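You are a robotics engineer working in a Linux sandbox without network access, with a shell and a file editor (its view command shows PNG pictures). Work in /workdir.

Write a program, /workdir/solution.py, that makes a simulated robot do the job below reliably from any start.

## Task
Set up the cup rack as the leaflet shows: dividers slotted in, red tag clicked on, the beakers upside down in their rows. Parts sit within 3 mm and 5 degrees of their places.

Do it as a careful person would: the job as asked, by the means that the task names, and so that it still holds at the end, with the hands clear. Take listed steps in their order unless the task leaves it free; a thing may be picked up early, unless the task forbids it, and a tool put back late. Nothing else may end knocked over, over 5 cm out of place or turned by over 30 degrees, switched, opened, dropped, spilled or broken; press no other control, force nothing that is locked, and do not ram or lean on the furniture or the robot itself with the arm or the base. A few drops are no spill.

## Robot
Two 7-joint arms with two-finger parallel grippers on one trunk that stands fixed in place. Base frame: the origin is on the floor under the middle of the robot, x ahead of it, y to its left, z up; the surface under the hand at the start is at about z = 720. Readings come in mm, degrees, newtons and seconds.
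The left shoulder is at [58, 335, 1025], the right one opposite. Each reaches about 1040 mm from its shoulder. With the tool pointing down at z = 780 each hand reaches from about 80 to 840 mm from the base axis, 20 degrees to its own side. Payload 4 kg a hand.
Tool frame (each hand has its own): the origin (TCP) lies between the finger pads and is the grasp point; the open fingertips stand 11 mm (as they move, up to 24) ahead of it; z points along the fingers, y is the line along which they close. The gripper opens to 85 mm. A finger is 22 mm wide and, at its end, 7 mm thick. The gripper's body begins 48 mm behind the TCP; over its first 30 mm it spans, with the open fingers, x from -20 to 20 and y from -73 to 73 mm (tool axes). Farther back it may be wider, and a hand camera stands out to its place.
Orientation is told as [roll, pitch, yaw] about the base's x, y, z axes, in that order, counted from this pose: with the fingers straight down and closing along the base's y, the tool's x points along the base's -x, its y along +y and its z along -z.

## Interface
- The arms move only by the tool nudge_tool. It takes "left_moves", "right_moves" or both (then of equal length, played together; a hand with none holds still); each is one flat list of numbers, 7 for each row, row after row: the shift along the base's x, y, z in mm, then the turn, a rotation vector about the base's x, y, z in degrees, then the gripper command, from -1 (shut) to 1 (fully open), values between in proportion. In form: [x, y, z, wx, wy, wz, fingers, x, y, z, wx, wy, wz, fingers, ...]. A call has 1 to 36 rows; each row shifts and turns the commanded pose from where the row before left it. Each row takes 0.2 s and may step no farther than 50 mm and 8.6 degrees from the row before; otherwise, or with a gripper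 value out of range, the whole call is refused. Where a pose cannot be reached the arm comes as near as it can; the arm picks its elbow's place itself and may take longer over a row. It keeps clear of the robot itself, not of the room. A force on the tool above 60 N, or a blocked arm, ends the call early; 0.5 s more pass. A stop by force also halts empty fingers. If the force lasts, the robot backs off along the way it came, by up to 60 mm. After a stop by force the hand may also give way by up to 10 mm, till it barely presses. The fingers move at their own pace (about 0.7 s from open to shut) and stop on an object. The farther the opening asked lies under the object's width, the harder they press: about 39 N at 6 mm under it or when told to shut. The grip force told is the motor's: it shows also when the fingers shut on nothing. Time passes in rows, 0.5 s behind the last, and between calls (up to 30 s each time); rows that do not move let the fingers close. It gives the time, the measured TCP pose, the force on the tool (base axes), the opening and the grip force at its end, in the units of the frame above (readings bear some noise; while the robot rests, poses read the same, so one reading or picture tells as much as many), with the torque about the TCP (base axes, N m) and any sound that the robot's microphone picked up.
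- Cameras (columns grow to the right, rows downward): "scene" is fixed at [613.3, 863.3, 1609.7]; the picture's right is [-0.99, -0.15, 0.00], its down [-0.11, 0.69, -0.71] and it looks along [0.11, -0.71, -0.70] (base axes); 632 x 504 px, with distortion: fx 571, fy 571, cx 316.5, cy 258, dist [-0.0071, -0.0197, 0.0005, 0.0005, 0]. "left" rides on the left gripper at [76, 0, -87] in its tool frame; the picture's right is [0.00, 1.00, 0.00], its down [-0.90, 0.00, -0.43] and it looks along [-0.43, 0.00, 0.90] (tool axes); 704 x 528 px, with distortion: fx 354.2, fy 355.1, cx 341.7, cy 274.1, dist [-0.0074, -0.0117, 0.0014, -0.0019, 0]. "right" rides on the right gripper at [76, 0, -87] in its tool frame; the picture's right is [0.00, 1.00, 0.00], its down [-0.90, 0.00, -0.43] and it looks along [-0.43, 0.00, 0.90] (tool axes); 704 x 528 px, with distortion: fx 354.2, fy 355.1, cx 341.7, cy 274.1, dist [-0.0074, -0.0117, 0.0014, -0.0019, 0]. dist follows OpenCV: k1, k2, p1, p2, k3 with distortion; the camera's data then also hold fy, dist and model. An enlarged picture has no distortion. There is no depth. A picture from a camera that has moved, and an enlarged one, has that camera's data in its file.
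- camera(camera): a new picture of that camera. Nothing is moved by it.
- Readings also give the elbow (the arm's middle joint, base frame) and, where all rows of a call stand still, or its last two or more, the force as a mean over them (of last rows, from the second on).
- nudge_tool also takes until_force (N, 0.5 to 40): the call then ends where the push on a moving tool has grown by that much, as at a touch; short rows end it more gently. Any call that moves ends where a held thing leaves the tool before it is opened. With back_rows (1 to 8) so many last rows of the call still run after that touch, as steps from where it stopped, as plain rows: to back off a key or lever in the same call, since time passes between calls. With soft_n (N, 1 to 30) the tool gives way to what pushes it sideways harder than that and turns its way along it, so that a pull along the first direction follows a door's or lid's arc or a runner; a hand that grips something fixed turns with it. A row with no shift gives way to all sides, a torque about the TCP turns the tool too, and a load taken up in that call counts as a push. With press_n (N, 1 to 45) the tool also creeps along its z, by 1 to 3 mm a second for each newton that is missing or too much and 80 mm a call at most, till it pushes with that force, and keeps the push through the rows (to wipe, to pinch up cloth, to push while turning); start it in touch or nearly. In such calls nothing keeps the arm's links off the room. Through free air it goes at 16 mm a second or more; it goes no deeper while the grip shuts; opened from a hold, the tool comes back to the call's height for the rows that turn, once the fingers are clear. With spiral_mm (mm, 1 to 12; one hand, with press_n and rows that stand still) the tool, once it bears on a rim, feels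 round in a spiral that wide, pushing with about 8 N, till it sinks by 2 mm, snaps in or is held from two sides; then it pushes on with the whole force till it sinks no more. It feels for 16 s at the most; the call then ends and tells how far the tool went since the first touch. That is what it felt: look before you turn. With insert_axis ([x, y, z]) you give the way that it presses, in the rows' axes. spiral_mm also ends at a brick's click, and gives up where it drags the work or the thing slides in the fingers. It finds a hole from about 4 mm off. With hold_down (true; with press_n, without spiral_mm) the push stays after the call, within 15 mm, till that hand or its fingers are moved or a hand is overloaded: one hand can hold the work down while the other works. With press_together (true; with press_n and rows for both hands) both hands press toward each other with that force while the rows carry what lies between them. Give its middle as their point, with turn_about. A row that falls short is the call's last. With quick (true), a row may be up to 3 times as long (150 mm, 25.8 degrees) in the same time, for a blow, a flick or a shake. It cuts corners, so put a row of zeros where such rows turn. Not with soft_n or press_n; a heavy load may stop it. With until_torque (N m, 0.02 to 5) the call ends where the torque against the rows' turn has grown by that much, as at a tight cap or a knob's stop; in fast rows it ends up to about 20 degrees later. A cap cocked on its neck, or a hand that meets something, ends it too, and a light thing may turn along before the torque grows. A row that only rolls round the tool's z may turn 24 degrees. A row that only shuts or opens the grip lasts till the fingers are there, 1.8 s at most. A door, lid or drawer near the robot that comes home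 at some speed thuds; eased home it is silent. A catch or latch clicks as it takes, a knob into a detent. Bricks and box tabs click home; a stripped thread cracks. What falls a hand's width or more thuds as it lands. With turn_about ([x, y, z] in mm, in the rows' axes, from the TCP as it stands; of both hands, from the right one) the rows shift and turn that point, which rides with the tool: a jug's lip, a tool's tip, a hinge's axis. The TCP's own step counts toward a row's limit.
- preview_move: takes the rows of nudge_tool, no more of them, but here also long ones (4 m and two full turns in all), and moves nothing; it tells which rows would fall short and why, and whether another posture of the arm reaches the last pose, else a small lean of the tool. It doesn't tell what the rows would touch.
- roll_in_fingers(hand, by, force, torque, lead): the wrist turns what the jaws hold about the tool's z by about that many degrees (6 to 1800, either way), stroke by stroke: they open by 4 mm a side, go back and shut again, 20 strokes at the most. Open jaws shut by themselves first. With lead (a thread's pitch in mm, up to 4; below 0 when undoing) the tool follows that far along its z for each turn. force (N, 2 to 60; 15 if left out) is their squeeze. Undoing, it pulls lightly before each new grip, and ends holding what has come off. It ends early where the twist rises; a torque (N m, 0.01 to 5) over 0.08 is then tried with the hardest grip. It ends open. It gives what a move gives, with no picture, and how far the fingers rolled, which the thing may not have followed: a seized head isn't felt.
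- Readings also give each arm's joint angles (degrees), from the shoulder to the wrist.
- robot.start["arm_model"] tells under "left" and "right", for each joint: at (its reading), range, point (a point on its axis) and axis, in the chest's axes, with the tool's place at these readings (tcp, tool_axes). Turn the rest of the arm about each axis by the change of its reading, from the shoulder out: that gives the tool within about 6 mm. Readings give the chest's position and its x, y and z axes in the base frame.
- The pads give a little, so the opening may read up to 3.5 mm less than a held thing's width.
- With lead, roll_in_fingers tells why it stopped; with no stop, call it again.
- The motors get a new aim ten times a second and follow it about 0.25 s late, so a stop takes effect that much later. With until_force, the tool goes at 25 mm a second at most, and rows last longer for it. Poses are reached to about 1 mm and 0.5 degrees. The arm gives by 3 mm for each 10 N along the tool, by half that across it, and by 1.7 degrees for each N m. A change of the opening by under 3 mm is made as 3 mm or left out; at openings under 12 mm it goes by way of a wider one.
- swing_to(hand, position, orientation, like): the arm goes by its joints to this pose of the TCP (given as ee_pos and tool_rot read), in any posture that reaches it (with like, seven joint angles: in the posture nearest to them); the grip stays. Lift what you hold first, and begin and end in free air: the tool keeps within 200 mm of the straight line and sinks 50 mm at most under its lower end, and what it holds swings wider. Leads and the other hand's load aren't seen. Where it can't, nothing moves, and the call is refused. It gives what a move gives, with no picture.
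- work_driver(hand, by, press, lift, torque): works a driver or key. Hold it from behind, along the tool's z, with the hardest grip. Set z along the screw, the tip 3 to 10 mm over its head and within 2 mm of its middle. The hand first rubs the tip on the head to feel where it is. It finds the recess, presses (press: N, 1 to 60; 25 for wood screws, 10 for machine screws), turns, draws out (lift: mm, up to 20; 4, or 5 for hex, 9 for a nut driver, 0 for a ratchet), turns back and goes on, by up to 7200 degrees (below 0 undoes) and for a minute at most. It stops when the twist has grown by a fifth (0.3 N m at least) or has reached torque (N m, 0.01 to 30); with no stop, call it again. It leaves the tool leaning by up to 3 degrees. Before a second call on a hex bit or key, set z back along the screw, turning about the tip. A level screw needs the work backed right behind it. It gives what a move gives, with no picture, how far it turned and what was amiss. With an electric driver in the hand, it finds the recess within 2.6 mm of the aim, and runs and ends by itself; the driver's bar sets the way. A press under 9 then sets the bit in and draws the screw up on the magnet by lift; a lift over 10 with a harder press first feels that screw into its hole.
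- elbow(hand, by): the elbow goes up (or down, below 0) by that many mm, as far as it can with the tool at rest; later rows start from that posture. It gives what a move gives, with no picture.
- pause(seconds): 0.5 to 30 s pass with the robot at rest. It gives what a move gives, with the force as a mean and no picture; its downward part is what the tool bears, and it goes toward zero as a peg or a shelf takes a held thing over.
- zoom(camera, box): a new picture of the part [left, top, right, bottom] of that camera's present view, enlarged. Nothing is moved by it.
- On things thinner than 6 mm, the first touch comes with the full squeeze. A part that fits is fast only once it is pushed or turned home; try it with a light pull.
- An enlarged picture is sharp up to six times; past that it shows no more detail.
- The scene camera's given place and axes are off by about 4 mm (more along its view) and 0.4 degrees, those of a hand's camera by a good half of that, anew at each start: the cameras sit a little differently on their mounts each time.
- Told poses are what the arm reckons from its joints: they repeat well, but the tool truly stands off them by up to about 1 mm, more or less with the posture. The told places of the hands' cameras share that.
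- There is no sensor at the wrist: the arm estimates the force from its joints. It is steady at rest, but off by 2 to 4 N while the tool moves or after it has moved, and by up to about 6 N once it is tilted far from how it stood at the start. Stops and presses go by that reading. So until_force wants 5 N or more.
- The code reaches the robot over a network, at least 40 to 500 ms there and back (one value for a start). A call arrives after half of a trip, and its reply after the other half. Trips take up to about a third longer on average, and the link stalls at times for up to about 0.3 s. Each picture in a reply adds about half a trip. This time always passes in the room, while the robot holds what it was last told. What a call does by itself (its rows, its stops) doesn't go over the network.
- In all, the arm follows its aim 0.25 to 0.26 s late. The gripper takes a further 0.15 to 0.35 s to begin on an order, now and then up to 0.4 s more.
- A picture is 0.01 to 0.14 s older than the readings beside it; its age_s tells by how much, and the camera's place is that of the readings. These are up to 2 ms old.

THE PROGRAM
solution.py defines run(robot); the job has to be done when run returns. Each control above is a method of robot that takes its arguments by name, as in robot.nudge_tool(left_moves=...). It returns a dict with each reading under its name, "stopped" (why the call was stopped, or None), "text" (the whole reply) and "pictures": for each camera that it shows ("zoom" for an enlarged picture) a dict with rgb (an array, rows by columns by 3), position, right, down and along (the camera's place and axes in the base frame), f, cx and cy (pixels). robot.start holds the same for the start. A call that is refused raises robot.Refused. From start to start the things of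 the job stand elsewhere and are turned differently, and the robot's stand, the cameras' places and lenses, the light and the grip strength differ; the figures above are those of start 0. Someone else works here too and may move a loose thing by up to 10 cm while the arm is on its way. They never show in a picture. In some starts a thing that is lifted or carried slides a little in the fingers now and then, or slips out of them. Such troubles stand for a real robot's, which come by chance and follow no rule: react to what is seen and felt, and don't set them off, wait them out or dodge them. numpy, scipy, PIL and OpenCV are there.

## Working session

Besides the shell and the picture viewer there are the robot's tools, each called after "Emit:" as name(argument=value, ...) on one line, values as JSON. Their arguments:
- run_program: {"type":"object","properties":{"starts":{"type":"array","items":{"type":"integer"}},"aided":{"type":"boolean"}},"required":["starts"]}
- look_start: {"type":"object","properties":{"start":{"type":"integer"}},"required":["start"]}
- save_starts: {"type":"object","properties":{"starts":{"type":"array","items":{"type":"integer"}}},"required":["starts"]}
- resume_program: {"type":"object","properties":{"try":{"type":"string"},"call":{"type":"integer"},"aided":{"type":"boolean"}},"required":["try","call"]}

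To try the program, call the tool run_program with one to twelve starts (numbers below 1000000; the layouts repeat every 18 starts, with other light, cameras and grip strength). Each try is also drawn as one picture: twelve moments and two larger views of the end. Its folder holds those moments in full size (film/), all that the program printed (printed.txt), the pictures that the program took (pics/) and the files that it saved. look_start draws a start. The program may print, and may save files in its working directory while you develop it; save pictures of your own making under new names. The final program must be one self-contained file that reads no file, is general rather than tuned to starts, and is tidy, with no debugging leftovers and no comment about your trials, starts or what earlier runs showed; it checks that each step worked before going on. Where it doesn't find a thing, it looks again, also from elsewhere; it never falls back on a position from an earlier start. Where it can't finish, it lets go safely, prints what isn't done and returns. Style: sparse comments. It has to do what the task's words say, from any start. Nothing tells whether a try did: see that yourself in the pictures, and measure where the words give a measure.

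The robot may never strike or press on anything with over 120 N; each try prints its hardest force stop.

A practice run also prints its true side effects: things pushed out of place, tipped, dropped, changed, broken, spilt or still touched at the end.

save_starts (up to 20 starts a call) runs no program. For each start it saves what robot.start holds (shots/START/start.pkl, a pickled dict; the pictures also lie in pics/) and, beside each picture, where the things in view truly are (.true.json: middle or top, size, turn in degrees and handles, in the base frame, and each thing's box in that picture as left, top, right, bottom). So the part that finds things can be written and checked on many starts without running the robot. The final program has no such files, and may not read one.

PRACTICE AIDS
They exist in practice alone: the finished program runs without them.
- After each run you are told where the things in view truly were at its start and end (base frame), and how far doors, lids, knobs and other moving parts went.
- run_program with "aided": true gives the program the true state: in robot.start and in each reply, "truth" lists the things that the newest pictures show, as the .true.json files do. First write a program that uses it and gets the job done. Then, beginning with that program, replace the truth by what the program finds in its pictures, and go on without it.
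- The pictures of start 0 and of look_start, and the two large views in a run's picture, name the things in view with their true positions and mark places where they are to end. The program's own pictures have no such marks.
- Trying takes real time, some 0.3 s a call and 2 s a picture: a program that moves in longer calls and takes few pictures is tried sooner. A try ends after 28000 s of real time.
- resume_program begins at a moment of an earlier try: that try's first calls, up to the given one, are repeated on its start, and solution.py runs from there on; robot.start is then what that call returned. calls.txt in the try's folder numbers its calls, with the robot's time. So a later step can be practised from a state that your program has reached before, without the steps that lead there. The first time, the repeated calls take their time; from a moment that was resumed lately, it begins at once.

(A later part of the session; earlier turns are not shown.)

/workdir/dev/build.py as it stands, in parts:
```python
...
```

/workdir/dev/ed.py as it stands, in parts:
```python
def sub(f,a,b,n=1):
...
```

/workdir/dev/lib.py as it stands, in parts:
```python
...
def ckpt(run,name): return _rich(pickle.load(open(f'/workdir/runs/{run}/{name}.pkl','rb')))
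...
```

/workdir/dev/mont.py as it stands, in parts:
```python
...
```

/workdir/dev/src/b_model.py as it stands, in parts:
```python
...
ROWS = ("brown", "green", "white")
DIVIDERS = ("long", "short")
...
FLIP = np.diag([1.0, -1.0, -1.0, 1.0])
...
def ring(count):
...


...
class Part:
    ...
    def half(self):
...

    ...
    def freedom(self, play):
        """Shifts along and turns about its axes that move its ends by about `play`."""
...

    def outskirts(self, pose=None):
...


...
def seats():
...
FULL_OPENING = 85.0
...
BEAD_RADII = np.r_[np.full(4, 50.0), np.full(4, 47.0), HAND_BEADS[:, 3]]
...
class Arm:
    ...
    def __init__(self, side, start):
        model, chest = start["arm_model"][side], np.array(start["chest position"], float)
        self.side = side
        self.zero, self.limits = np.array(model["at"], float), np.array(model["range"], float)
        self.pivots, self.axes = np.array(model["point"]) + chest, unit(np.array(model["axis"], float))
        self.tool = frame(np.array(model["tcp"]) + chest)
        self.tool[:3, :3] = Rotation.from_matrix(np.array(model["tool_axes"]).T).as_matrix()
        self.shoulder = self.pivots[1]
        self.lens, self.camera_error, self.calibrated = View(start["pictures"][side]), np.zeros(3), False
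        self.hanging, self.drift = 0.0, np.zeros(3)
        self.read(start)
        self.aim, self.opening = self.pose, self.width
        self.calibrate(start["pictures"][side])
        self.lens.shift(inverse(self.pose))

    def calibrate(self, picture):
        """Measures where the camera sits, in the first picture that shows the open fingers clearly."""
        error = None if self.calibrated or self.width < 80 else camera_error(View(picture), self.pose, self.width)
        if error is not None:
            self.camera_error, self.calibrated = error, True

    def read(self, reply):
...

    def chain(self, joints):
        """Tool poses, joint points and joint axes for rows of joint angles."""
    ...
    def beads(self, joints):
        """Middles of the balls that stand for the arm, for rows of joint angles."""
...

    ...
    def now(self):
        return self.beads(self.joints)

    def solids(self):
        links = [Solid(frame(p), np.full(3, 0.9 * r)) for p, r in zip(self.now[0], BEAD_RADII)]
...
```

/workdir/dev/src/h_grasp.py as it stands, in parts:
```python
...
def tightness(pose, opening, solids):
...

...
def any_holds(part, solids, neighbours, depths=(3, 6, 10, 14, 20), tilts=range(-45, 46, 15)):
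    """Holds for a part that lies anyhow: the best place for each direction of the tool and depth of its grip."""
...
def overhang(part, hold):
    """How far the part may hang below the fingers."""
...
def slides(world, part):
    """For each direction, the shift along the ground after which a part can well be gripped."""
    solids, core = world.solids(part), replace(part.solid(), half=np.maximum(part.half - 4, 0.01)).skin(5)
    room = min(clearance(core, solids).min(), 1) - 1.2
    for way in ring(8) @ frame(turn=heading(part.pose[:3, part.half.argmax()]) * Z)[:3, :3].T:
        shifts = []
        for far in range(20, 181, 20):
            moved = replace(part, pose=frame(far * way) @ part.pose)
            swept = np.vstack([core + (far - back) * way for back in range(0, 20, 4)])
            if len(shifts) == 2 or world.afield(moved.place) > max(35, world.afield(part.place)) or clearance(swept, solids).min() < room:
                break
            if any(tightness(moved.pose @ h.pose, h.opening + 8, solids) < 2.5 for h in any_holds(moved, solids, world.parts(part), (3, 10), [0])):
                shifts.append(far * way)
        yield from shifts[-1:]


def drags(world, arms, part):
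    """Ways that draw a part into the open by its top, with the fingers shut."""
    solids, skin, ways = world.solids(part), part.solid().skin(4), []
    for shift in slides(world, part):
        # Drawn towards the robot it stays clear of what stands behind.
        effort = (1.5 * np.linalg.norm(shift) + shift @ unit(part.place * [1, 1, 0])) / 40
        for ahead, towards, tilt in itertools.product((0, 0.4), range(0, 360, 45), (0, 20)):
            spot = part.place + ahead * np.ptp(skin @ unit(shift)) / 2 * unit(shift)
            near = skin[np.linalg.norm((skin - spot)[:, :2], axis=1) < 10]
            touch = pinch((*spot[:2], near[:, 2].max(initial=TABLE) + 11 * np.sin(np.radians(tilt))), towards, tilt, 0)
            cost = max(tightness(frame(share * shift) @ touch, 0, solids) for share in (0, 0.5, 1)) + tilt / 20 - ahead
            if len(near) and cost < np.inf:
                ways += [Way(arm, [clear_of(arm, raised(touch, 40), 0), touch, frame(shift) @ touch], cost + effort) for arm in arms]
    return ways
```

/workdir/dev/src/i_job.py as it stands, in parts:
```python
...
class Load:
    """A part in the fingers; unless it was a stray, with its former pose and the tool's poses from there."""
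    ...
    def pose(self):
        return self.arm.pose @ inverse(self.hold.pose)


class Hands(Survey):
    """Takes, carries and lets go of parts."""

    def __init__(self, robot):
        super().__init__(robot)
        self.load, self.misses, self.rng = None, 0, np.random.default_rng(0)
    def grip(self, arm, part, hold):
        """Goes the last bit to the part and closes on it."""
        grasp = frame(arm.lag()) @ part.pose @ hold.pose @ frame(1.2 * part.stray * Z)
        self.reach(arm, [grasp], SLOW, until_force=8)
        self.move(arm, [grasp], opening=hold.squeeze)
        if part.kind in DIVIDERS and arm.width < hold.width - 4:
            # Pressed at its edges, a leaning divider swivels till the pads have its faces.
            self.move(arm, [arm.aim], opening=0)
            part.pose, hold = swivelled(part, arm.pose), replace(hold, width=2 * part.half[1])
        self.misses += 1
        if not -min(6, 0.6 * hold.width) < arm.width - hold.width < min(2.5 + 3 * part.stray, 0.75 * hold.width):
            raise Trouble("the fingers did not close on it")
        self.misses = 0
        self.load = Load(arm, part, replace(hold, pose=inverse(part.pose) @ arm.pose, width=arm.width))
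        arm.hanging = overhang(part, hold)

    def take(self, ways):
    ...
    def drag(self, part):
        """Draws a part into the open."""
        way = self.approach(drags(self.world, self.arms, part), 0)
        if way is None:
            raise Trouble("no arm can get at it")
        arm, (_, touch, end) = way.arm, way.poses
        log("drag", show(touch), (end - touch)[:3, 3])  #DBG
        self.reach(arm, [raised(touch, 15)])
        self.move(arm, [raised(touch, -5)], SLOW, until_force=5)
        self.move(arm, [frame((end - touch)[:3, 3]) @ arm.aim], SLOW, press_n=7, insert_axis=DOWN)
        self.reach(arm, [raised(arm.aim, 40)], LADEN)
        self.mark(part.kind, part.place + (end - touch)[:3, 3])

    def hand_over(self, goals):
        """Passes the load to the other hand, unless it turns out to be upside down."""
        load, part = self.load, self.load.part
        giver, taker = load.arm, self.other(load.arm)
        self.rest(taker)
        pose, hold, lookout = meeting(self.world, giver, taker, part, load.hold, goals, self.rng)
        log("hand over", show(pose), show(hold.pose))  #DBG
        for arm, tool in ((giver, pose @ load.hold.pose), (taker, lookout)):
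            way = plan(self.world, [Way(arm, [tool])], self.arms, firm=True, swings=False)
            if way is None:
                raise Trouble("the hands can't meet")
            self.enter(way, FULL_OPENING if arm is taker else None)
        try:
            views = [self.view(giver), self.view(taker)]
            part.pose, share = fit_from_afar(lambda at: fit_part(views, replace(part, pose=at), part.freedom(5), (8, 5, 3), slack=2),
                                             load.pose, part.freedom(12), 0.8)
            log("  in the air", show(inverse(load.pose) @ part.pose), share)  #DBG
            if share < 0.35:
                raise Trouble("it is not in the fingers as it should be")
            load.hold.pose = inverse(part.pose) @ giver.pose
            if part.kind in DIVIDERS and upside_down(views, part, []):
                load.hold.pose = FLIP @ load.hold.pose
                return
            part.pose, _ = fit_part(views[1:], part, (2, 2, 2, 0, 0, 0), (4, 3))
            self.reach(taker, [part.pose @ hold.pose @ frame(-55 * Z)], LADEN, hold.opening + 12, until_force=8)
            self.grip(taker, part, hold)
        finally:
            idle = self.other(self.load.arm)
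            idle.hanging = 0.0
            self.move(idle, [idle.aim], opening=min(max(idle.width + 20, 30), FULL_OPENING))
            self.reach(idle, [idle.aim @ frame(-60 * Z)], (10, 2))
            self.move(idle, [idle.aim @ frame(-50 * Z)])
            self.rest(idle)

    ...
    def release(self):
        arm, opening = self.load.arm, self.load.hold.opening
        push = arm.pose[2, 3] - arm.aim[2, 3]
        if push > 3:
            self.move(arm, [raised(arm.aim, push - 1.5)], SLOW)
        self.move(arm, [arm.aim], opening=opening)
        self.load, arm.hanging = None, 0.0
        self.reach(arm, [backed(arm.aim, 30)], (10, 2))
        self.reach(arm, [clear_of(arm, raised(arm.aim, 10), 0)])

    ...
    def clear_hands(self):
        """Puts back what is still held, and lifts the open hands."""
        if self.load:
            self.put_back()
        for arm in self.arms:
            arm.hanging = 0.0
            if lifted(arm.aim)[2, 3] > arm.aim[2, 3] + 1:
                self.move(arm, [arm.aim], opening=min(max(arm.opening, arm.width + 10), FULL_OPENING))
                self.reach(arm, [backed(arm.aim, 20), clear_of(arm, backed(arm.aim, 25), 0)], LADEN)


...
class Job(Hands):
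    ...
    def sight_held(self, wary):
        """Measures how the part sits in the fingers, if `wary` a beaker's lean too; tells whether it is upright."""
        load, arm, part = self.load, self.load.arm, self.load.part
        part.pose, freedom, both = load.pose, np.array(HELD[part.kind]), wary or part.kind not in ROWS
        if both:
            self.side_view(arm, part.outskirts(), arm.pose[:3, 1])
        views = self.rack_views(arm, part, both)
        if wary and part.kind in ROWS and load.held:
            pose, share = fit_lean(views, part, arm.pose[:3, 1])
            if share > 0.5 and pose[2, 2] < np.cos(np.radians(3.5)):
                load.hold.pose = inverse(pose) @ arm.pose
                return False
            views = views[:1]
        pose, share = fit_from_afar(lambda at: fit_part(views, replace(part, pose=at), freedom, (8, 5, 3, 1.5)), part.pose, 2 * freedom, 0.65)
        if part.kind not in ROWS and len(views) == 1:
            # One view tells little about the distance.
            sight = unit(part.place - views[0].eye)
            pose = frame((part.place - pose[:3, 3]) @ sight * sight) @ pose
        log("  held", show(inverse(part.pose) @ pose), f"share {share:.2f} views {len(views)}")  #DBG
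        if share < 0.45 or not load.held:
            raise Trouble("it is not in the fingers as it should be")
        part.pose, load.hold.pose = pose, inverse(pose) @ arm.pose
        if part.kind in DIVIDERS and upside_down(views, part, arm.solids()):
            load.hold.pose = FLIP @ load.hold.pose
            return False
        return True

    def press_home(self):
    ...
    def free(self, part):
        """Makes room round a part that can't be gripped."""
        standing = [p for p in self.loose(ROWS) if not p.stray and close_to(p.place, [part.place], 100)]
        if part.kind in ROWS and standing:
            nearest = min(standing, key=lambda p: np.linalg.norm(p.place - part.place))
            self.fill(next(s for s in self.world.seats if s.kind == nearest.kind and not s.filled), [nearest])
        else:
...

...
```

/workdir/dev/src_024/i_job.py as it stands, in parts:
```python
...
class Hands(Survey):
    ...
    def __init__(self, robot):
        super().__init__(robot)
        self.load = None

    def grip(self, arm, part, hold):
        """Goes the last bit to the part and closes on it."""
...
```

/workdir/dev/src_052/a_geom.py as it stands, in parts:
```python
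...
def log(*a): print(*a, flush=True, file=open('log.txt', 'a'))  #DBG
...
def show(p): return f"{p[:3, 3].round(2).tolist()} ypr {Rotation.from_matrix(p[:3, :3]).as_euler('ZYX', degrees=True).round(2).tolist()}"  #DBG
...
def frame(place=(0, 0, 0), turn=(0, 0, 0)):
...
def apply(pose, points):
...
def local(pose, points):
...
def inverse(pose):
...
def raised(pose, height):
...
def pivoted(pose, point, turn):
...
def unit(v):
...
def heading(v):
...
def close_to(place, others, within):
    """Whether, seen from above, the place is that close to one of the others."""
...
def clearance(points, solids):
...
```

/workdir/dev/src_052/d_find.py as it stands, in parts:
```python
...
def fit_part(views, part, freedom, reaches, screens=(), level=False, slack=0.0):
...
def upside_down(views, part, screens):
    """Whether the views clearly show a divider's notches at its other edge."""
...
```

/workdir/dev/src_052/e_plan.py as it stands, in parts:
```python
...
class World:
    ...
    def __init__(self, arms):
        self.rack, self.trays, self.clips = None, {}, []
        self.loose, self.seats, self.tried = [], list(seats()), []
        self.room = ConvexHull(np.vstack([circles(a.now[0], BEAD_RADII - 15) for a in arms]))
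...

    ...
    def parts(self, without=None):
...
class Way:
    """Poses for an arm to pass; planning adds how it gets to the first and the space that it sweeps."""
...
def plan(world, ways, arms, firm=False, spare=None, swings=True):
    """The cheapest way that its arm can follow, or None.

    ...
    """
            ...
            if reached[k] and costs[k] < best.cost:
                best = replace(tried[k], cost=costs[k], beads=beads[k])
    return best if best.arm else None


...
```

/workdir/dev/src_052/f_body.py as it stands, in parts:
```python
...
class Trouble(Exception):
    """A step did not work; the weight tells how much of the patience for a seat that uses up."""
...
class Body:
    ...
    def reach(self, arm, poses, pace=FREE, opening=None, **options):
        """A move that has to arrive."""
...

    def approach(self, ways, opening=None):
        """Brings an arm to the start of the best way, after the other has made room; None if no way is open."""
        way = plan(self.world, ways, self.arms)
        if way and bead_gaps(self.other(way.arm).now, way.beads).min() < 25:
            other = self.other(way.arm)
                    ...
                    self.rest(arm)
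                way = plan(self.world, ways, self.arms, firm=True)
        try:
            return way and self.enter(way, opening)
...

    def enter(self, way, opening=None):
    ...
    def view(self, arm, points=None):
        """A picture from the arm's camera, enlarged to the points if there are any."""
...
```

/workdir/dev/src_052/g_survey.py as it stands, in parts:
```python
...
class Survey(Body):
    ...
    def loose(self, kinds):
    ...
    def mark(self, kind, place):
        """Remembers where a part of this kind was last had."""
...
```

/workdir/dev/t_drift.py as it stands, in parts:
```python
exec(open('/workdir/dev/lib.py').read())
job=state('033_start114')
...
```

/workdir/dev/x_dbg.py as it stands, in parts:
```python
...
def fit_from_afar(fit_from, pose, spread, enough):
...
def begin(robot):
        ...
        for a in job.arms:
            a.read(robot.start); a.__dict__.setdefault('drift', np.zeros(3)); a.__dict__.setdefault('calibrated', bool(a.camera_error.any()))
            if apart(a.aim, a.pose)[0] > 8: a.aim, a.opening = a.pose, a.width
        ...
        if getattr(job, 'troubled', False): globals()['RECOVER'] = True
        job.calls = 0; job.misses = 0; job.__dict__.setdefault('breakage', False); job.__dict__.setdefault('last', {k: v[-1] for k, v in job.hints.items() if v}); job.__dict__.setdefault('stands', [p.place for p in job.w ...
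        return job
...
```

View /tmp/m.png

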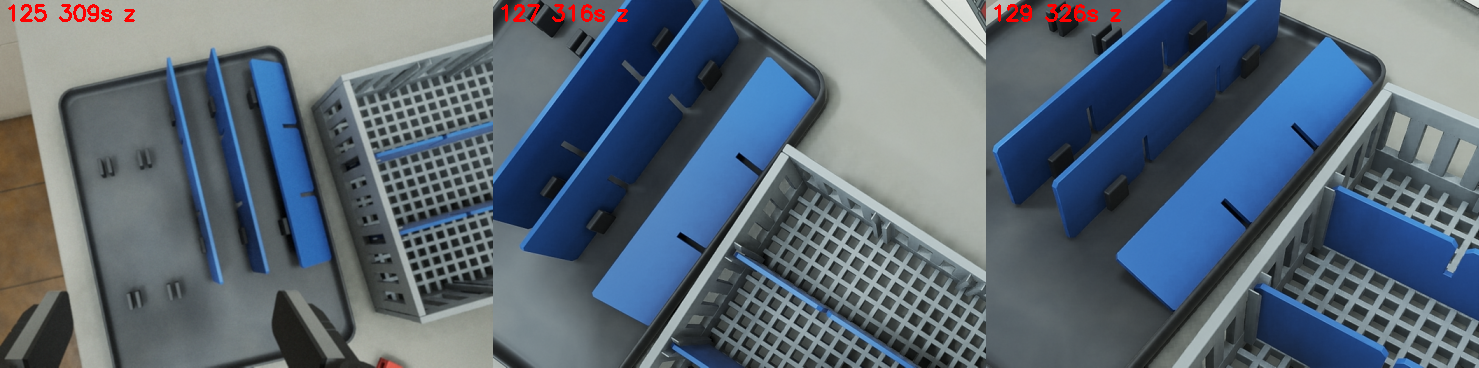

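```bash
cd /workdir && cat > /tmp/t420.py <<'E'
exec(open('/workdir/dev/lib.py').read())
run='057_start420'
for name in ('trouble_135','trouble_152'):
    job=ckpt(run,name); w=job.world
    part=[p for p in w.loose if p.stray][0]
    print(show(part.pose), {k:show(v) for k,v in w.trays.items()}, show(w.rack))
    tray=w.trays[DIVIDERS]
    print('in tray', local(tray,part.outskirts()).round(1).min(0), local(tray,part.outskirts()).round(1).max(0))
    solids=w.solids(part)
    print('holds', len(list(any_holds(part,solids,w.parts(part)))))
    print('slides',[s.round() for s in slides(w,part)])
    n=part.pose[:3,1]
    for far in (10,20,30):
        way=np.array([0,1,0.]); way=way+max(0,-n@way/n[2])*Z
        moved=replace(part,pose=frame(far*way)@part.pose)
        print(far, way, len(list(any_holds(moved,solids,w.parts(part)))), [round(tightness(moved.pose @ h.pose, h.opening + 8, solids),1) for h in any_holds(moved, solids, w.parts(part), (3, 10), [0])])
    for sh in ([-20,0,0],[0,-20,0]):
        moved=replace(part,pose=frame(sh)@part.pose)
        print(sh,[(show(h.pose),round(h.width,1),round(tightness(moved.pose @ h.pose, h.opening + 8, solids),1)) for h in any_holds(moved, solids, w.parts(part), (3, 10), [0])])
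E
python3 /tmp/t420.py
```

```text
[760.78, 183.02, 736.48] ypr [-179.44, -0.02, 62.82] {('brown', 'green', 'white'): '[724.76, -320.17, 719.92] ypr [178.93, -0.0, 0.0]', ('long', 'short'): '[729.53, 276.16, 719.52] ypr [0.51, -0.0, 0.0]'} [714.92, -5.05, 717.51] ypr [-86.54, 0.23, 0.12]
in tray [ -70.6 -112.9    6. ] [131.4 -74.   27.9]
holds 2
slides [array([-20.,  -0.,   0.]), array([  0., -20.,   0.]), array([20.,  0.,  0.])]
10 [0.  1.  0.5] 0 []
20 [0.  1.  0.5] 0 []
30 [0.  1.  0.5] 0 []
[-20, 0, 0] [('[-96.99, 21.17, 0.0] ypr [-0.02, 0.0, 90.0]', np.float64(42.0), np.float64(3.0)), ('[-96.99, 21.17, 0.0] ypr [179.98, 0.0, -90.0]', np.float64(42.0), np.float64(3.0))]
[0, -20, 0] [('[-96.99, 21.17, 0.0] ypr [-0.02, 0.0, 90.0]', np.float64(42.0), np.float64(3.0)), ('[-96.99, 21.17, 0.0] ypr [179.98, 0.0, -90.0]', np.float64(42.0), np.float64(3.0)), ('[-97.0, 10.56, 5.42] ypr [-0.02, 0.01, 117.18]', np.float64(38.7), np.float64(1.1)), ('[-97.0, 10.56, 5.42] ypr [179.98, -0.01, -117.18]', np.float64(38.7), np.float64(1.1))]
[745.59, 182.93, 736.87] ypr [0.47, -0.23, -62.73] {('brown', 'green', 'white'): '[724.76, -320.17, 719.92] ypr [178.93, -0.0, 0.0]', ('long', 'short'): '[729.53, 276.16, 719.52] ypr [0.51, -0.0, 0.0]'} [714.8, -5.02, 717.14] ypr [-86.56, 0.22, 0.07]
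in tray [ -85.8 -112.8    6. ] [116.2 -73.9  28.7]
holds 4
slides [array([40.,  0.,  0.]), array([  0., -20.,   0.])]
10 [0.  1.  0.5] 0 []
20 [0.  1.  0.5] 10 [np.float64(1.3), np.float64(1.3)]
30 [0.  1.  0.5] 38 [inf, inf, np.float64(0.9), np.float64(0.9), np.float64(0.9), np.float64(0.9)]
[-20, 0, 0] []
[0, -20, 0] [('[97.1, -21.18, 0.0] ypr [-179.74, 0.0, 90.0]', np.float64(42.0), np.float64(1.9)), ('[97.1, -21.18, 0.0] ypr [0.26, 0.0, -90.0]', np.float64(42.0), np.float64(1.9))]
```

```bash
cd /workdir && cat dev/src/g_survey.py | cut -c1-200
```

```text
# ---------------------------------------------------------------- taking stock

DIVIDER_TOP, BEAKER_TOP = TABLE + TRAY_FLOOR + 42, TABLE + TRAY_FLOOR + 74


def densest(view, layer, z):
    """The places within reach where a colour is densest, the best first."""
    image, points = view.flat(layer, frame((500, 0, z)), (500, 1100), 4)
    density = ndimage.gaussian_filter(image * (np.linalg.norm(points[..., :2], axis=-1) < 1050), 18)
    peaks = (density == ndimage.maximum_filter(density, 50)) & (density > 0.04)
    return list(points[peaks][np.argsort(-density[peaks])][:2])


class Survey(Body):
    """Finds the things and keeps the world up to date."""

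    def __init__(self, robot):
        super().__init__(robot)
        self.stores, self.stands = {}, None
        self.hints, self.last = {kind: [] for kind in HALF}, {}

    def loose(self, kinds):
        return [p for p in self.world.loose if p.kind in kinds]

    def missing(self, kinds):
        return sum(s.kind in kinds and not s.filled for s in self.world.seats) - len(self.loose(kinds))

    def in_rack(self, place):
        return self.world.rack is not None and (abs(local(self.world.rack, place)[:2]) < RACK_HALF).all()

    def scene(self):
        return View(self.call("camera", camera="scene")["pictures"]["scene"])

    def overviews(self):
        """Wide views, each from somewhere else."""
        yield self.scene()
        for arm in self.arms:
            self.rest(arm)
        yield self.scene()
        for arm, angle in itertools.product(self.arms, (0, -45, 45)):
            place = arm.shoulder + apply(frame(turn=angle * Z), (430, 0, 60))
            if self.world.outside(place) < -110 and self.approach([Way(arm, [tool_pose(place, angle, 45)])], FULL_OPENING):
                yield self.view(arm)

    def mark(self, kind, place):
        """Remembers where a part of this kind was last had."""
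        self.hints[kind], self.last[kind] = [], place

    def note_patches(self, view, kinds=("tag",)):
        """Remembers where the view shows the colour of a part that is missing."""
        for kind in kinds:
            if self.missing([kind]) > 0:
                self.hints[kind] = Evidence(view, kind, self.world).places() + self.hints[kind]

    def note(self, view, kinds):
        """Takes over the parts of these kinds that the view shows standing."""
        world = self.world
        if view is None:
            return
        found = find_beakers(view, BEAKER_TOP) if kinds == ROWS else find_dividers(view, DIVIDER_TOP)
        # A part that isn't where one stood at first may lean, and needs a close look.
        moved = [p for p in found if self.stands is not None and not close_to(p.place, self.stands, 8)]
        found = [p for p in found if p not in moved]
        for old in self.loose(kinds):
            top = apply(old.pose, grid((-old.half[0] - 15, old.half[0] + 15), (-30, 30), [old.half[2]]))
            gone = view.shows(top).all() and not coloured(view, old)
            if old.stray or gone or close_to(old.place, [p.place for p in found], old.half[1] + 15):
                world.loose.remove(old)
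        world.loose += found
        if found:
            world.admit(np.vstack([apply(p.pose, grid((-1, 1), [0], [0]) * max(0, p.half[0] - 40)) for p in found]))
        if found and world.rack is None:
            self.note_tray(view, kinds)
        self.note_patches(view, ("tag",) if world.rack is None else kinds)
        for part in moved:
            if not close_to(part.place, [p.place for p in world.loose + world.seated() if p.kind == part.kind], 12):
                self.hints[part.kind].append(part.place)
                self.last[part.kind] = part.place
        log("noted", [(p.kind, *p.place.round().astype(int).tolist()) for p in found])  #DBG

    def note_tray(self, view, kinds):
        """The tray lies about centred under its parts."""
        parts = self.loose(kinds)
        middle, size, yaw = cv2.minAreaRect(np.vstack([p.outskirts()[:, :2] for p in parts]).astype(np.float32))
        guess = frame((*middle, TABLE), (yaw + 90 * (size[1] > size[0])) * Z)
        pose, share = fit_from_afar(lambda at: fit_tray(view, at, [p.solid() for p in parts]), guess, (25, 25, 0, 0, 0, 4), 0.6)
        log("  tray", show(guess), show(pose), share)  #DBG
        if share > 0.5:
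            self.world.trays[kinds] = pose

    def find_store(self, kinds, layer, z):
        """Finds the beakers or the dividers by their colour and then one by one."""
        for overview in self.overviews():
            self.note_patches(overview)
            for place in densest(overview, layer, z):
                self.world.admit([place * [0.9, 0.9, 1]])
                self.note(self.look_down(place), kinds)
                if self.loose(kinds):
                    self.stores[kinds] = np.array([*np.mean([p.place for p in self.loose(kinds)], axis=0)[:2], z])
                    return self.restock(kinds)
        raise Trouble(f"the {'beakers' if kinds == ROWS else 'dividers'} were not found")

    def restock(self, kinds):
        """Looks over their tray from one place after another while some are missing."""
        for shift in ((0, 0), (-90, 0), (0, 120), (90, 0), (0, -90)):
            place = self.stores[kinds] + [*shift, 0]
            if self.missing(kinds) > 0 and self.world.outside(place) < 0:
                self.note(self.look_down(place), kinds)

    def locate_rack(self, place):
        for shift in ((0, 0), (-80, 0), (0, 120), (0, -120), (80, 0)):
            view = self.look_down(place + [*shift, 0])
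            pose = view and find_rack(view)
            log("rack", pose is not None and show(pose))  #DBG
            if pose is not None:
                self.world.rack = pose
                self.note_patches(view)
                self.world.admit(apply(pose, grid((-100, 100), (-100, 80), [0])))
                return view
        raise Trouble("the rack was not found")

    def take_stock(self):
        self.find_store(ROWS, "is green", BEAKER_TOP - 30)
        self.find_store(DIVIDERS, "is blue", DIVIDER_TOP - 10)
        self.locate_rack((self.stores[ROWS] + self.stores[DIVIDERS]) / 2)
        self.stands = [p.place for p in self.world.loose]

    def close_look(self, points, eyes):
        """An enlarged, slanting view of the points, from a side that is open and away from these eyes."""
        place, size = points.mean(0), np.ptp(points, axis=0).max()
        ways = []
        for arm in self.arms:
            solids = self.world.solids() + self.other(arm).solids()
            for azimuth, slant in itertools.product(range(0, 360, 30), (15, 30, 45)):
                sight = tool_pose(place, azimuth, slant)[:3, 2]
                eye = place + sight / sight[2] * (TABLE + 250 + 0.2 * size - place[2])
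                novelty = min([np.linalg.norm(unit(eye - place) - unit(e - place)) for e in eyes], default=0)
                cost = 8 * hidden(eye, points + 2 * Z, solids).mean() - 7 * min(novelty, 0.9) + slant / 60
                for turn in (-45, 0, 45):
                    pose = lifted(aimed(eye, place, heading(place - arm.shoulder) + turn))
                    ways.append(Way(arm, [pose], cost + abs(turn) / 45 + 8 * hidden(eye, points, jaw_solids(pose, FULL_OPENING)).mean()))
        way = self.approach(ways, FULL_OPENING)
        return way and self.view(way.arm, place + (points - place) * (1 + 60 / size))

    def study(self, kind, place):
        """The part of this kind's colour that lies near the place in any way; None if there is none."""
        kinds = DIVIDERS if kind in DIVIDERS else (kind,)
        search, screens = Silhouettes(self.world, kinds[0], place), self.world.solids()[1:]
        points = place + grid((-1, 0, 1), (-1, 0, 1), (0, 1)) * [*[0.8 * max(HALF[kind]) + 20] * 2, 90 if kind in ROWS else 30]
        # Much else looks whitish, and a white beaker may look dark inside.
        least_vote, least_share = (0.2, 0.62) if kind == "white" else (0.12, 0.45)
        cells = [Part(kind, self.world.rack @ s.pose, True) for s in self.world.seats if kind in ROWS and s.kind in ROWS and not s.filled]
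        rivals = cells = [cell for cell in cells if close_to(place, [cell.place], 55)]
        share = 0.0
        for look in range(4):
            view = self.close_look(points, [v.eye for v in search.views])
            if view is None:
                break
            search.add(view)
            guesses, votes = zip(*map(search.best, kinds))
            covers = [vote * HALF[k][0] * (1 if self.missing([k]) > 0 else 0.9) for k, vote in zip(kinds, votes)]
            part = guesses[np.argmax(covers)]
            log("  study", part.kind, show(part.pose), "votes", np.round(votes, 2).tolist(), np.array(covers), "eye", view.eye)  #DBG
            if max(votes) < least_vote and not look and kind == "white":
                continue
            if max(votes) < least_vote:
                return None
            if look:
                verdicts = ways_round(search.views, part, screens)
                for rival in rivals:
                    if verdicts[0][1] < 0.8 and rival.kind == part.kind:
                        verdicts = max(verdicts, ways_round(search.views, rival, screens), key=lambda v: v[0][1])
                part, share, sign = verdicts[0]
                rivals = [part] + cells
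                log("    ", show(part.pose), [f"{v[1]:.2f} {v[2]:.1f}" for v in verdicts])  #DBG
                clear = share > 0.7 and sign > verdicts[1][2] + 1.3 and sum(cover > 0.9 * max(covers) for cover in covers) == 1
                if clear and (look > 1 or not self.world.settled(part).stray):
                    break
            points = part.solid().skin(part.half.max() / 2)
        return self.world.settled(part) if share > least_share else None

    def sightings(self, kind):
        """Where this kind's colour was seen, where the part was last had, and then where its colour is seen anew."""
        world, last = self.world, [self.last[kind]] if kind in self.last else []

        def nearest(places, count):
            places = [p for p in places if world.afield(p) < 150]
            places = sorted(places, key=lambda p: sum(np.linalg.norm((p - q)[:2]) for q in last))
            return [p for i, p in enumerate(places) if not close_to(p, places[:i], 50)][:count]

        hints = nearest(self.hints[kind], 3)
        yield from hints + [p for p in last if not close_to(p, hints, 50)]
        spots = apply(world.rack, [(0, -60, 0), (-200, -40, 0), (200, -40, 0), (0, 120, 0), (-330, 0, 0), (330, 0, 0)])
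        for view in itertools.chain(map(self.look_down, nearest(spots[world.outside(spots) < 0], 6)), self.overviews()):
            yield from nearest(Evidence(view, kind, world).places(), 2) if view else []

    def find(self, kind):
        """Searches for a missing part; None if it isn't found, or if one was heard to break."""
        for place in [] if self.breakage else self.sightings(kind):
            part = self.study(kind, place)
            if part:
                log("found", part.kind, show(part.pose), "stray" * part.stray, "mouth", heading(-part.pose[:3, 2]))  #DBG
                if kind == "tag" and kind not in self.last:
                    self.world.admit([part.place])
                self.world.loose.append(part)
                self.mark(kind, part.place)
                return part
        return None
```

```bash
cd /workdir && cp -r dev/src dev/src_057 && sed -n 27,60p dev/src/a_geom.py && cat > /tmp/e.py <<'E'
exec(open('dev/ed.py').read())
# the load of an arm counts for the other arm
sub('b_model.py', '''        self.hanging, self.drift = 0.0, np.zeros(3)
        self.read(start)''', '''        self.drift = np.zeros(3)
        self.unload()
        self.read(start)''')
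sub('b_model.py', '''    def calibrate(self, picture):''', '''    def unload(self):
        """Forgets how far a load hangs below the fingers, and the balls that stand for a long one in the tool's frame."""
        self.hanging, self.cargo = 0.0, np.zeros((0, len(BEAD_RADII), 3))

    def calibrate(self, picture):''')
sub('b_model.py', '''        return self.beads(self.joints)

''', '''        return np.vstack([self.beads(self.joints), apply(self.pose, self.cargo)])

''')
sub('e_plan.py', '''                best = replace(tried[k], cost=costs[k], beads=beads[k])''',
'''                cargo = [apply(pose, arm.cargo) for pose in arm.chain(tracks[k])[0]]
                best = replace(tried[k], cost=costs[k], beads=np.vstack([beads[k], *cargo]))''')
sub('e_plan.py', '''        self.loose, self.seats, self.tried = [], list(seats()), []''', '''        self.loose, self.seats, self.tried, self.drawn = [], list(seats()), [], []''')
sub('f_body.py', '''    def approach(self, ways, opening=None):''', '''    def approach(self, ways, opening=None, swings=True):''')
sub('f_body.py', '''        way = plan(self.world, ways, self.arms)
        if way and''', '''        way = plan(self.world, ways, self.arms, swings=swings)
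        if way and''')
sub('f_body.py', '''                way = plan(self.world, ways, self.arms, firm=True)
''', '''                way = plan(self.world, ways, self.arms, firm=True, swings=swings)
''')
sub('i_job.py', '''        self.misses = 0
        self.load = Load(arm, part, replace(hold, pose=inverse(part.pose) @ arm.pose, width=arm.width))
        arm.hanging = overhang(part, hold)
''', '''        self.misses, self.world.drawn = 0, []
        self.load = Load(arm, part, replace(hold, width=arm.width))
        self.load.lies_at(part.pose)
        arm.hanging = overhang(part, hold)
''')
sub('i_job.py', '''        return self.arm.pose @ inverse(self.hold.pose)

''', '''        return self.arm.pose @ inverse(self.hold.pose)

    def lies_at(self, pose):
        self.part.pose, self.hold.pose = pose, inverse(pose) @ self.arm.pose
        if self.part.kind in DIVIDERS:
            self.arm.cargo = local(self.hold.pose, np.linspace(-X, X, len(BEAD_RADII)) * self.part.half)[None]

''')
sub('i_job.py', '''        self.mark(part.kind, part.place + (end - touch)[:3, 3])

    def hand_over(self, goals):
        """Passes the load to the other hand, unless it turns out to be upside down."""''', '''        self.mark(part.kind, part.place + (end - touch)[:3, 3])

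    def sight_aloft(self, views):
        """Measures how the load sits in the fingers; tells whether that is about as it was taken to be."""
        load, part, expected = self.load, self.load.part, self.load.pose

        def fit_from(pose):
            return fit_part(views, replace(part, pose=pose), part.freedom(5), (8, 5, 3), slack=2)

        pose, share = fit_from_afar(fit_from, expected, part.freedom(12), 0.8)
        if share < 0.55:
            # It may have swung between the pads.
            swings = [fit_from(pivoted(expected, apply(load.arm.pose, 15 * Z), angle * load.arm.pose[:3, 1])) for angle in range(-90, 91, 6)]
            swung_pose, swung_share = fit_from_afar(fit_from, max(swings, key=lambda f: f[1])[0], part.freedom(12), 0.8)
            pose, share = (swung_pose, swung_share) if swung_share > share + 0.15 else (pose, share)
        log("  in the air", show(inverse(expected) @ pose), share)  #DBG
        if share < 0.35:
            raise Trouble("it is not in the fingers as it should be")
        flipped = part.kind in DIVIDERS and upside_down(views, replace(part, pose=pose), [])
        load.lies_at(pose @ FLIP if flipped else pose)
        return part.pose[:3, 2] @ expected[:3, 2] > np.cos(np.radians(15))

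    def hand_over(self, goals):
        """Passes the load to the other hand, unless it turns out to sit otherwise in the fingers."""''')
sub('i_job.py', '''        for arm, tool in ((giver, pose @ load.hold.pose), (taker, lookout)):
            way = plan(self.world, [Way(arm, [tool])], self.arms, firm=True, swings=False)
            if way is None:
                raise Trouble("the hands can't meet")
            self.enter(way, FULL_OPENING if arm is taker else None)
        try:
            views = [self.view(giver), self.view(taker)]
            part.pose, share = fit_from_afar(lambda at: fit_part(views, replace(part, pose=at), part.freedom(5), (8, 5, 3), slack=2),
                                             load.pose, part.freedom(12), 0.8)
            log("  in the air", show(inverse(load.pose) @ part.pose), share)  #DBG
            if share < 0.35:
                raise Trouble("it is not in the fingers as it should be")
            load.hold.pose = inverse(part.pose) @ giver.pose
            if part.kind in DIVIDERS and upside_down(views, part, []):
                load.hold.pose = FLIP @ load.hold.pose
                return
''', '''        way = self.approach([Way(giver, [pose @ load.hold.pose])], swings=False)
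        way = way and plan(self.world, [Way(taker, [lookout])], self.arms, firm=True, swings=False)
        if way is None:
            raise Trouble("the hands can't meet")
        self.enter(way, FULL_OPENING)
        try:
            views = [self.view(giver), self.view(taker)]
            if not self.sight_aloft(views):
                return
''')
sub('i_job.py', '''            idle.hanging = 0.0
''', '''            idle.unload()
''')
sub('i_job.py', '''        self.load, arm.hanging = None, 0.0
''', '''        self.load = None
        arm.unload()
''')
sub('i_job.py', '''            arm.hanging = 0.0
''', '''            arm.unload()
''')
sub('i_job.py', '''        part.pose, load.hold.pose = pose, inverse(pose) @ arm.pose
        if part.kind in DIVIDERS and upside_down(views, part, arm.solids()):
            load.hold.pose = FLIP @ load.hold.pose
            return False
        return True
''', '''        flipped = part.kind in DIVIDERS and upside_down(views, replace(part, pose=pose), arm.solids())
        load.lies_at(pose @ FLIP if flipped else pose)
        return not flipped
''')
# freeing
sub('i_job.py', '''        standing = [p for p in self.loose(ROWS) if not p.stray and close_to(p.place, [part.place], 100)]
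        if part.kind in ROWS and standing:''', '''        standing = [p for p in self.loose(ROWS if part.kind in ROWS else [part.kind]) if not p.stray and close_to(p.place, [part.place], 110)]
        if standing:''')
sub('i_job.py', '''        self.reach(arm, [raised(touch, 15)])
''', '''        self.world.drawn.append(unit((end - touch)[:3, 3]))
        self.reach(arm, [raised(touch, 15)])
''')
sub('h_grasp.py', '''    room = min(clearance(core, solids).min(), 1) - 1.2
    for way in ring(8) @ frame(turn=heading(part.pose[:3, part.half.argmax()]) * Z)[:3, :3].T:
        shifts = []
''', '''    room, face = np.clip(clearance(core, solids).min(), -0.3, 1) - 1.2, part.pose[:3, 1]
    for way in ring(8) @ frame(turn=heading(part.pose[:3, part.half.argmax()]) * Z)[:3, :3].T:
        if part.kind in DIVIDERS and abs(face[2]) > 0.6:
            # One that leans goes up its own slope.
            way = way + max(0.0, -face @ way / face[2]) * Z
        shifts = []
''')
sub('h_grasp.py', '''        effort = (1.5 * np.linalg.norm(shift) + shift @ unit(part.place * [1, 1, 0])) / 40
''', '''        effort = (1.5 * np.linalg.norm(shift) + shift @ unit(part.place * [1, 1, 0])) / 40
        effort += sum(2 * (unit(shift) @ earlier) ** 4 + unit(shift) @ earlier for earlier in world.drawn)
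''')
sub('../x_dbg.py', "a.read(robot.start); ", "a.read(robot.start); a.__dict__.setdefault('cargo', np.zeros((0, len(BEAD_RADII), 3))); ")
sub('../x_dbg.py', "job.calls = 0; ", "job.calls = 0; job.world.__dict__.setdefault('drawn', []); ")
E
python3 /tmp/e.py; grep -n "\.now\b" dev/src/*.py | cut -c1-170; grep -n "hold.pose = \|hold.pose=" dev/src/*.py | cut -c1-170
```

```text
def frame(place=(0, 0, 0), turn=(0, 0, 0)):
    pose = np.eye(4)
    pose[:3, :3] = cv2.Rodrigues(np.radians(np.asarray(turn, float)))[0]
    pose[:3, 3] = place
    return pose


def apply(pose, points):
    return np.asarray(points, float) @ pose[:3, :3].T + pose[:3, 3]


def local(pose, points):
    return (np.asarray(points, float) - pose[:3, 3]) @ pose[:3, :3]


def inverse(pose):
    return np.linalg.inv(pose)


def raised(pose, height):
    return frame(height * Z) @ pose


def placed_at(pose, place):
    return frame(np.asarray(place) - pose[:3, 3]) @ pose


def pivoted(pose, point, turn):
    return frame(point, turn) @ frame(-np.asarray(point)) @ pose


def unit(v):
    return v / np.maximum(np.linalg.norm(v, axis=-1, keepdims=True), 1e-9)

dev/src/b_model.py:274:        links = [Solid(frame(p), np.full(3, 0.9 * r)) for p, r in zip(self.now[0], BEAD_RADII)]
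dev/src/e_plan.py:20:        self.room = ConvexHull(np.vstack([circles(a.now[0], BEAD_RADII - 15) for a in arms]))
dev/src/e_plan.py:168:            costs, near, beads = track_costs(world, arm, tracks, other.now)
dev/src/e_plan.py:169:            costs += [w.cost + 6 * swing for w in tried] + np.where(near > min(25, bead_gaps(arm.now, other.now).min() - 2), 0, np.inf if firm else 
dev/src/e_plan.py:192:    return np.where(reached, track_costs(world, arm, tracks, other.now)[0], np.inf).reshape(-1, 2).min(1)
dev/src/f_body.py:103:        if way and bead_gaps(self.other(way.arm).now, way.beads).min() < 25:
dev/src/i_job.py:310:        way = plan(self.world, ways, self.arms, firm=True, spare=np.vstack([arm.now, arm.now - 60 * Z]), swings=False)
dev/src/i_job.py:29:        self.part.pose, self.hold.pose = pose, inverse(pose) @ self.arm.pose
dev/src/i_job.py:343:                load.hold.pose = inverse(pose) @ arm.pose
```

```bash
cd /workdir && python3 - <<'E'
exec(open('dev/ed.py').read())
sub('i_job.py','''                load.hold.pose = inverse(pose) @ arm.pose
''','''                load.lies_at(pose)
''')
E
python3 dev/build.py runs/057_start420/trouble_116.pkl 'UNTIL="left short divider"'
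```

```text
2606 lines
```

Emit:
resume_program(try="057_start420", call=116, aided=true)

```text
start 420: the program ran to its end; ended at 842 s after 191 calls; force stops 0; side effects: none; picture: runs/058_start420/film.png
truly, at the start (base frame, mm): 
truly, at the end (base frame, mm): 
right short divider: it had to be freed first
middle short divider: it had to be freed first
left short divider: it had to be freed first
left short divider: it had to be freed first
not done: red tag, brown beaker 1, brown beaker 2, brown beaker 3, brown beaker 4, green beaker 1, green beaker 2, green beaker 3, green beaker 4, white beaker 1, white beaker 2, white beaker 3, white beaker 4
```

```bash
cd /workdir && grep -v "^  #\|study\|shares\|noted\|  rack" runs/058_start420/log.txt | cut -c1-210; python3 dev/build.py runs/057_start429/trouble_258.pkl 'UNTIL="left short divider"'
```

```text
CHECKPOINT 0
     [760.92, 183.16, 735.64] ypr [-179.45, -0.1, 62.81] ['1.00 3.1', '1.00 -2.4']
     [760.85, 183.05, 735.64] ypr [-179.46, -0.02, 62.96] ['1.00 3.1', '1.00 -3.7']
found short [760.85, 183.05, 736.43] ypr [-179.46, -0.02, 62.96] stray mouth -89.4628217278059
take short left cost 4.3 [764.22, 240.23, 747.03] ypr [0.42, -0.0, -0.0] -> [764.26, 239.66, 747.08] ypr [0.4, -0.0, 0.0] share 1.00 hold [-6.34, 0.0, 22.67] ypr [0.0, -15.0, 180.0] 3
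  gripped at 355.0
  side view (array([ 682.2, -235.1,  887.3]), np.float64(4.4)) now False 3.9
  held [0.22, -1.14, 0.11] ypr [-0.42, 0.41, 0.31] share 0.96 views 2
  notches 0.0 0.0
  height 1.514870442912411
seated right short divider [-0.03, 0.39, 0.39] ypr [0.06, 0.23, 0.4] share 0.80
TROUBLE right short divider: it had to be freed first
CHECKPOINT 35
CHECKPOINT 35
take short left cost 2.7 [763.99, 280.83, 747.02] ypr [0.45, -0.0, 0.0] -> [764.09, 279.05, 747.03] ypr [0.46, -0.0, 0.0] share 1.00 hold [-6.34, 0.0, 22.67] ypr [0.0, -15.0, 180.0] 3
  gripped at 408.0
  side view (array([ 683.8, -183.4,  849.2]), np.float64(3.2)) now True 2.9
  held [-0.05, -0.57, -0.12] ypr [-0.04, -0.04, 0.43] share 0.97 views 2
  notches 4.1 -0.6
  height 1.5442470140179694
seated middle short divider [-0.07, 0.45, 0.57] ypr [-0.02, 0.14, 0.42] share 0.78
TROUBLE middle short divider: it had to be freed first
CHECKPOINT 55
CHECKPOINT 55
drag [720.45, 182.67, 766.62] ypr [0.0, 0.0, 180.0] [-20.   -0.2   0. ]
TROUBLE left short divider: it had to be freed first
CHECKPOINT 61
     [744.06, 182.76, 735.42] ypr [-179.5, 0.05, 62.95] ['1.00 0.0', '1.00 -2.6']
     [743.75, 182.83, 735.37] ypr [0.51, -0.04, -62.98] ['1.00 0.0', '1.00 -4.1']
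found short [743.75, 182.83, 736.46] ypr [0.51, -0.04, -62.98] stray mouth -89.4667051346023
drag [743.68, 190.32, 770.11] ypr [0.0, 0.0, 180.0] [-0.4 40.  20.4]
TROUBLE left short divider: it had to be freed first
CHECKPOINT 78
     [743.11, 212.17, 736.55] ypr [-179.47, 0.04, 120.97] ['0.98 5.8', '0.98 -1.8']
     [742.89, 212.08, 736.62] ypr [-179.48, 0.03, 120.84] ['0.98 9.9', '0.98 -2.9']
found short [742.89, 212.08, 737.63] ypr [-179.48, 0.03, 120.84] stray mouth -89.50027790006577
take short left cost 9.0 [742.89, 212.08, 737.63] ypr [-179.48, 0.03, 120.84] -> [742.6, 211.56, 736.88] ypr [-179.5, 0.03, 120.84] share 0.98 hold [-0.01, 9.24, -5.52] ypr [-179.97, -0.02, -59.16] 37.598298889
  gripped at 573.0
hand over [555.47, -2.14, 954.45] ypr [-129.26, -14.97, -148.37] [83.05, 0.0, -22.38] ypr [180.0, 35.0, -0.0]
  in the air [-2.53, -1.24, -0.57] ypr [-0.08, 0.12, 0.59] 0.9392265193370166
  notches 0.1 -0.3
hand over [450.0, -0.0, 1015.94] ypr [139.6, -31.03, 95.43] [19.57, -0.0, 21.74] ypr [180.0, -53.0, 180.0]
  in the air [0.71, -1.36, -2.25] ypr [0.23, 0.56, -1.5] 0.9264705882352942
  notches 0.8 -0.6
hand over [555.47, -2.14, 979.24] ypr [123.88, -55.93, 111.64] [79.35, 0.0, -22.85] ypr [180.0, 25.0, -0.0]
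  in the air [1.63, 2.0, 3.72] ypr [-0.3, -0.86, 0.63] 0.980327868852459
  notches 1.7 -0.3
hand over [647.76, -4.02, 985.2] ypr [-90.02, -5.15, -179.59] [-75.34, -0.0, -22.67] ypr [0.0, 15.0, -0.0]
  in the air [-0.62, -0.3, -0.63] ypr [0.14, -0.13, -0.55] 0.9076923076923077
  notches 2.1 -0.6
hand over [555.47, -2.14, 1019.61] ypr [-122.45, -4.34, -150.37] [79.35, 0.0, -22.85] ypr [180.0, 25.0, -0.0]
  in the air [-1.1, 0.62, -0.59] ypr [0.08, -0.12, 0.05] 0.9803149606299213
  notches 1.7 -0.6
hand over [555.47, -2.14, 941.64] ypr [108.22, -79.87, -168.18] [17.32, -0.0, 29.32] ypr [180.0, -45.0, 180.0]
  in the air [0.2, -1.41, -3.07] ypr [0.05, 1.06, -1.74] 0.8200589970501475
  notches 2.3 -0.5
  side view (array([632.9, -98.1, 873.1]), np.float64(4.9)) now False 9.2
  held [0.01, 1.85, 1.29] ypr [0.31, -0.61, -0.01] share 0.97 views 2
  notches 3.4 -0.6
  height 0.3481620379269543
seated left short divider [0.03, -0.6, 0.72] ypr [0.12, 0.05, 0.2] share 0.84
2606 lines
```

Emit:
resume_program(try="057_start429", call=258, aided=true)

```text
start 429: the program ran to its end; ended at 836 s after 53 calls; force stops 0; side effects: none; picture: runs/059_start429/film.png
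truly, at the start (base frame, mm): 
truly, at the end (base frame, mm): 
not done: red tag, brown beaker 1, brown beaker 2, brown beaker 3, brown beaker 4, green beaker 1, green beaker 2, green beaker 3, green beaker 4, white beaker 1, white beaker 2, white beaker 3, white beaker 4
```

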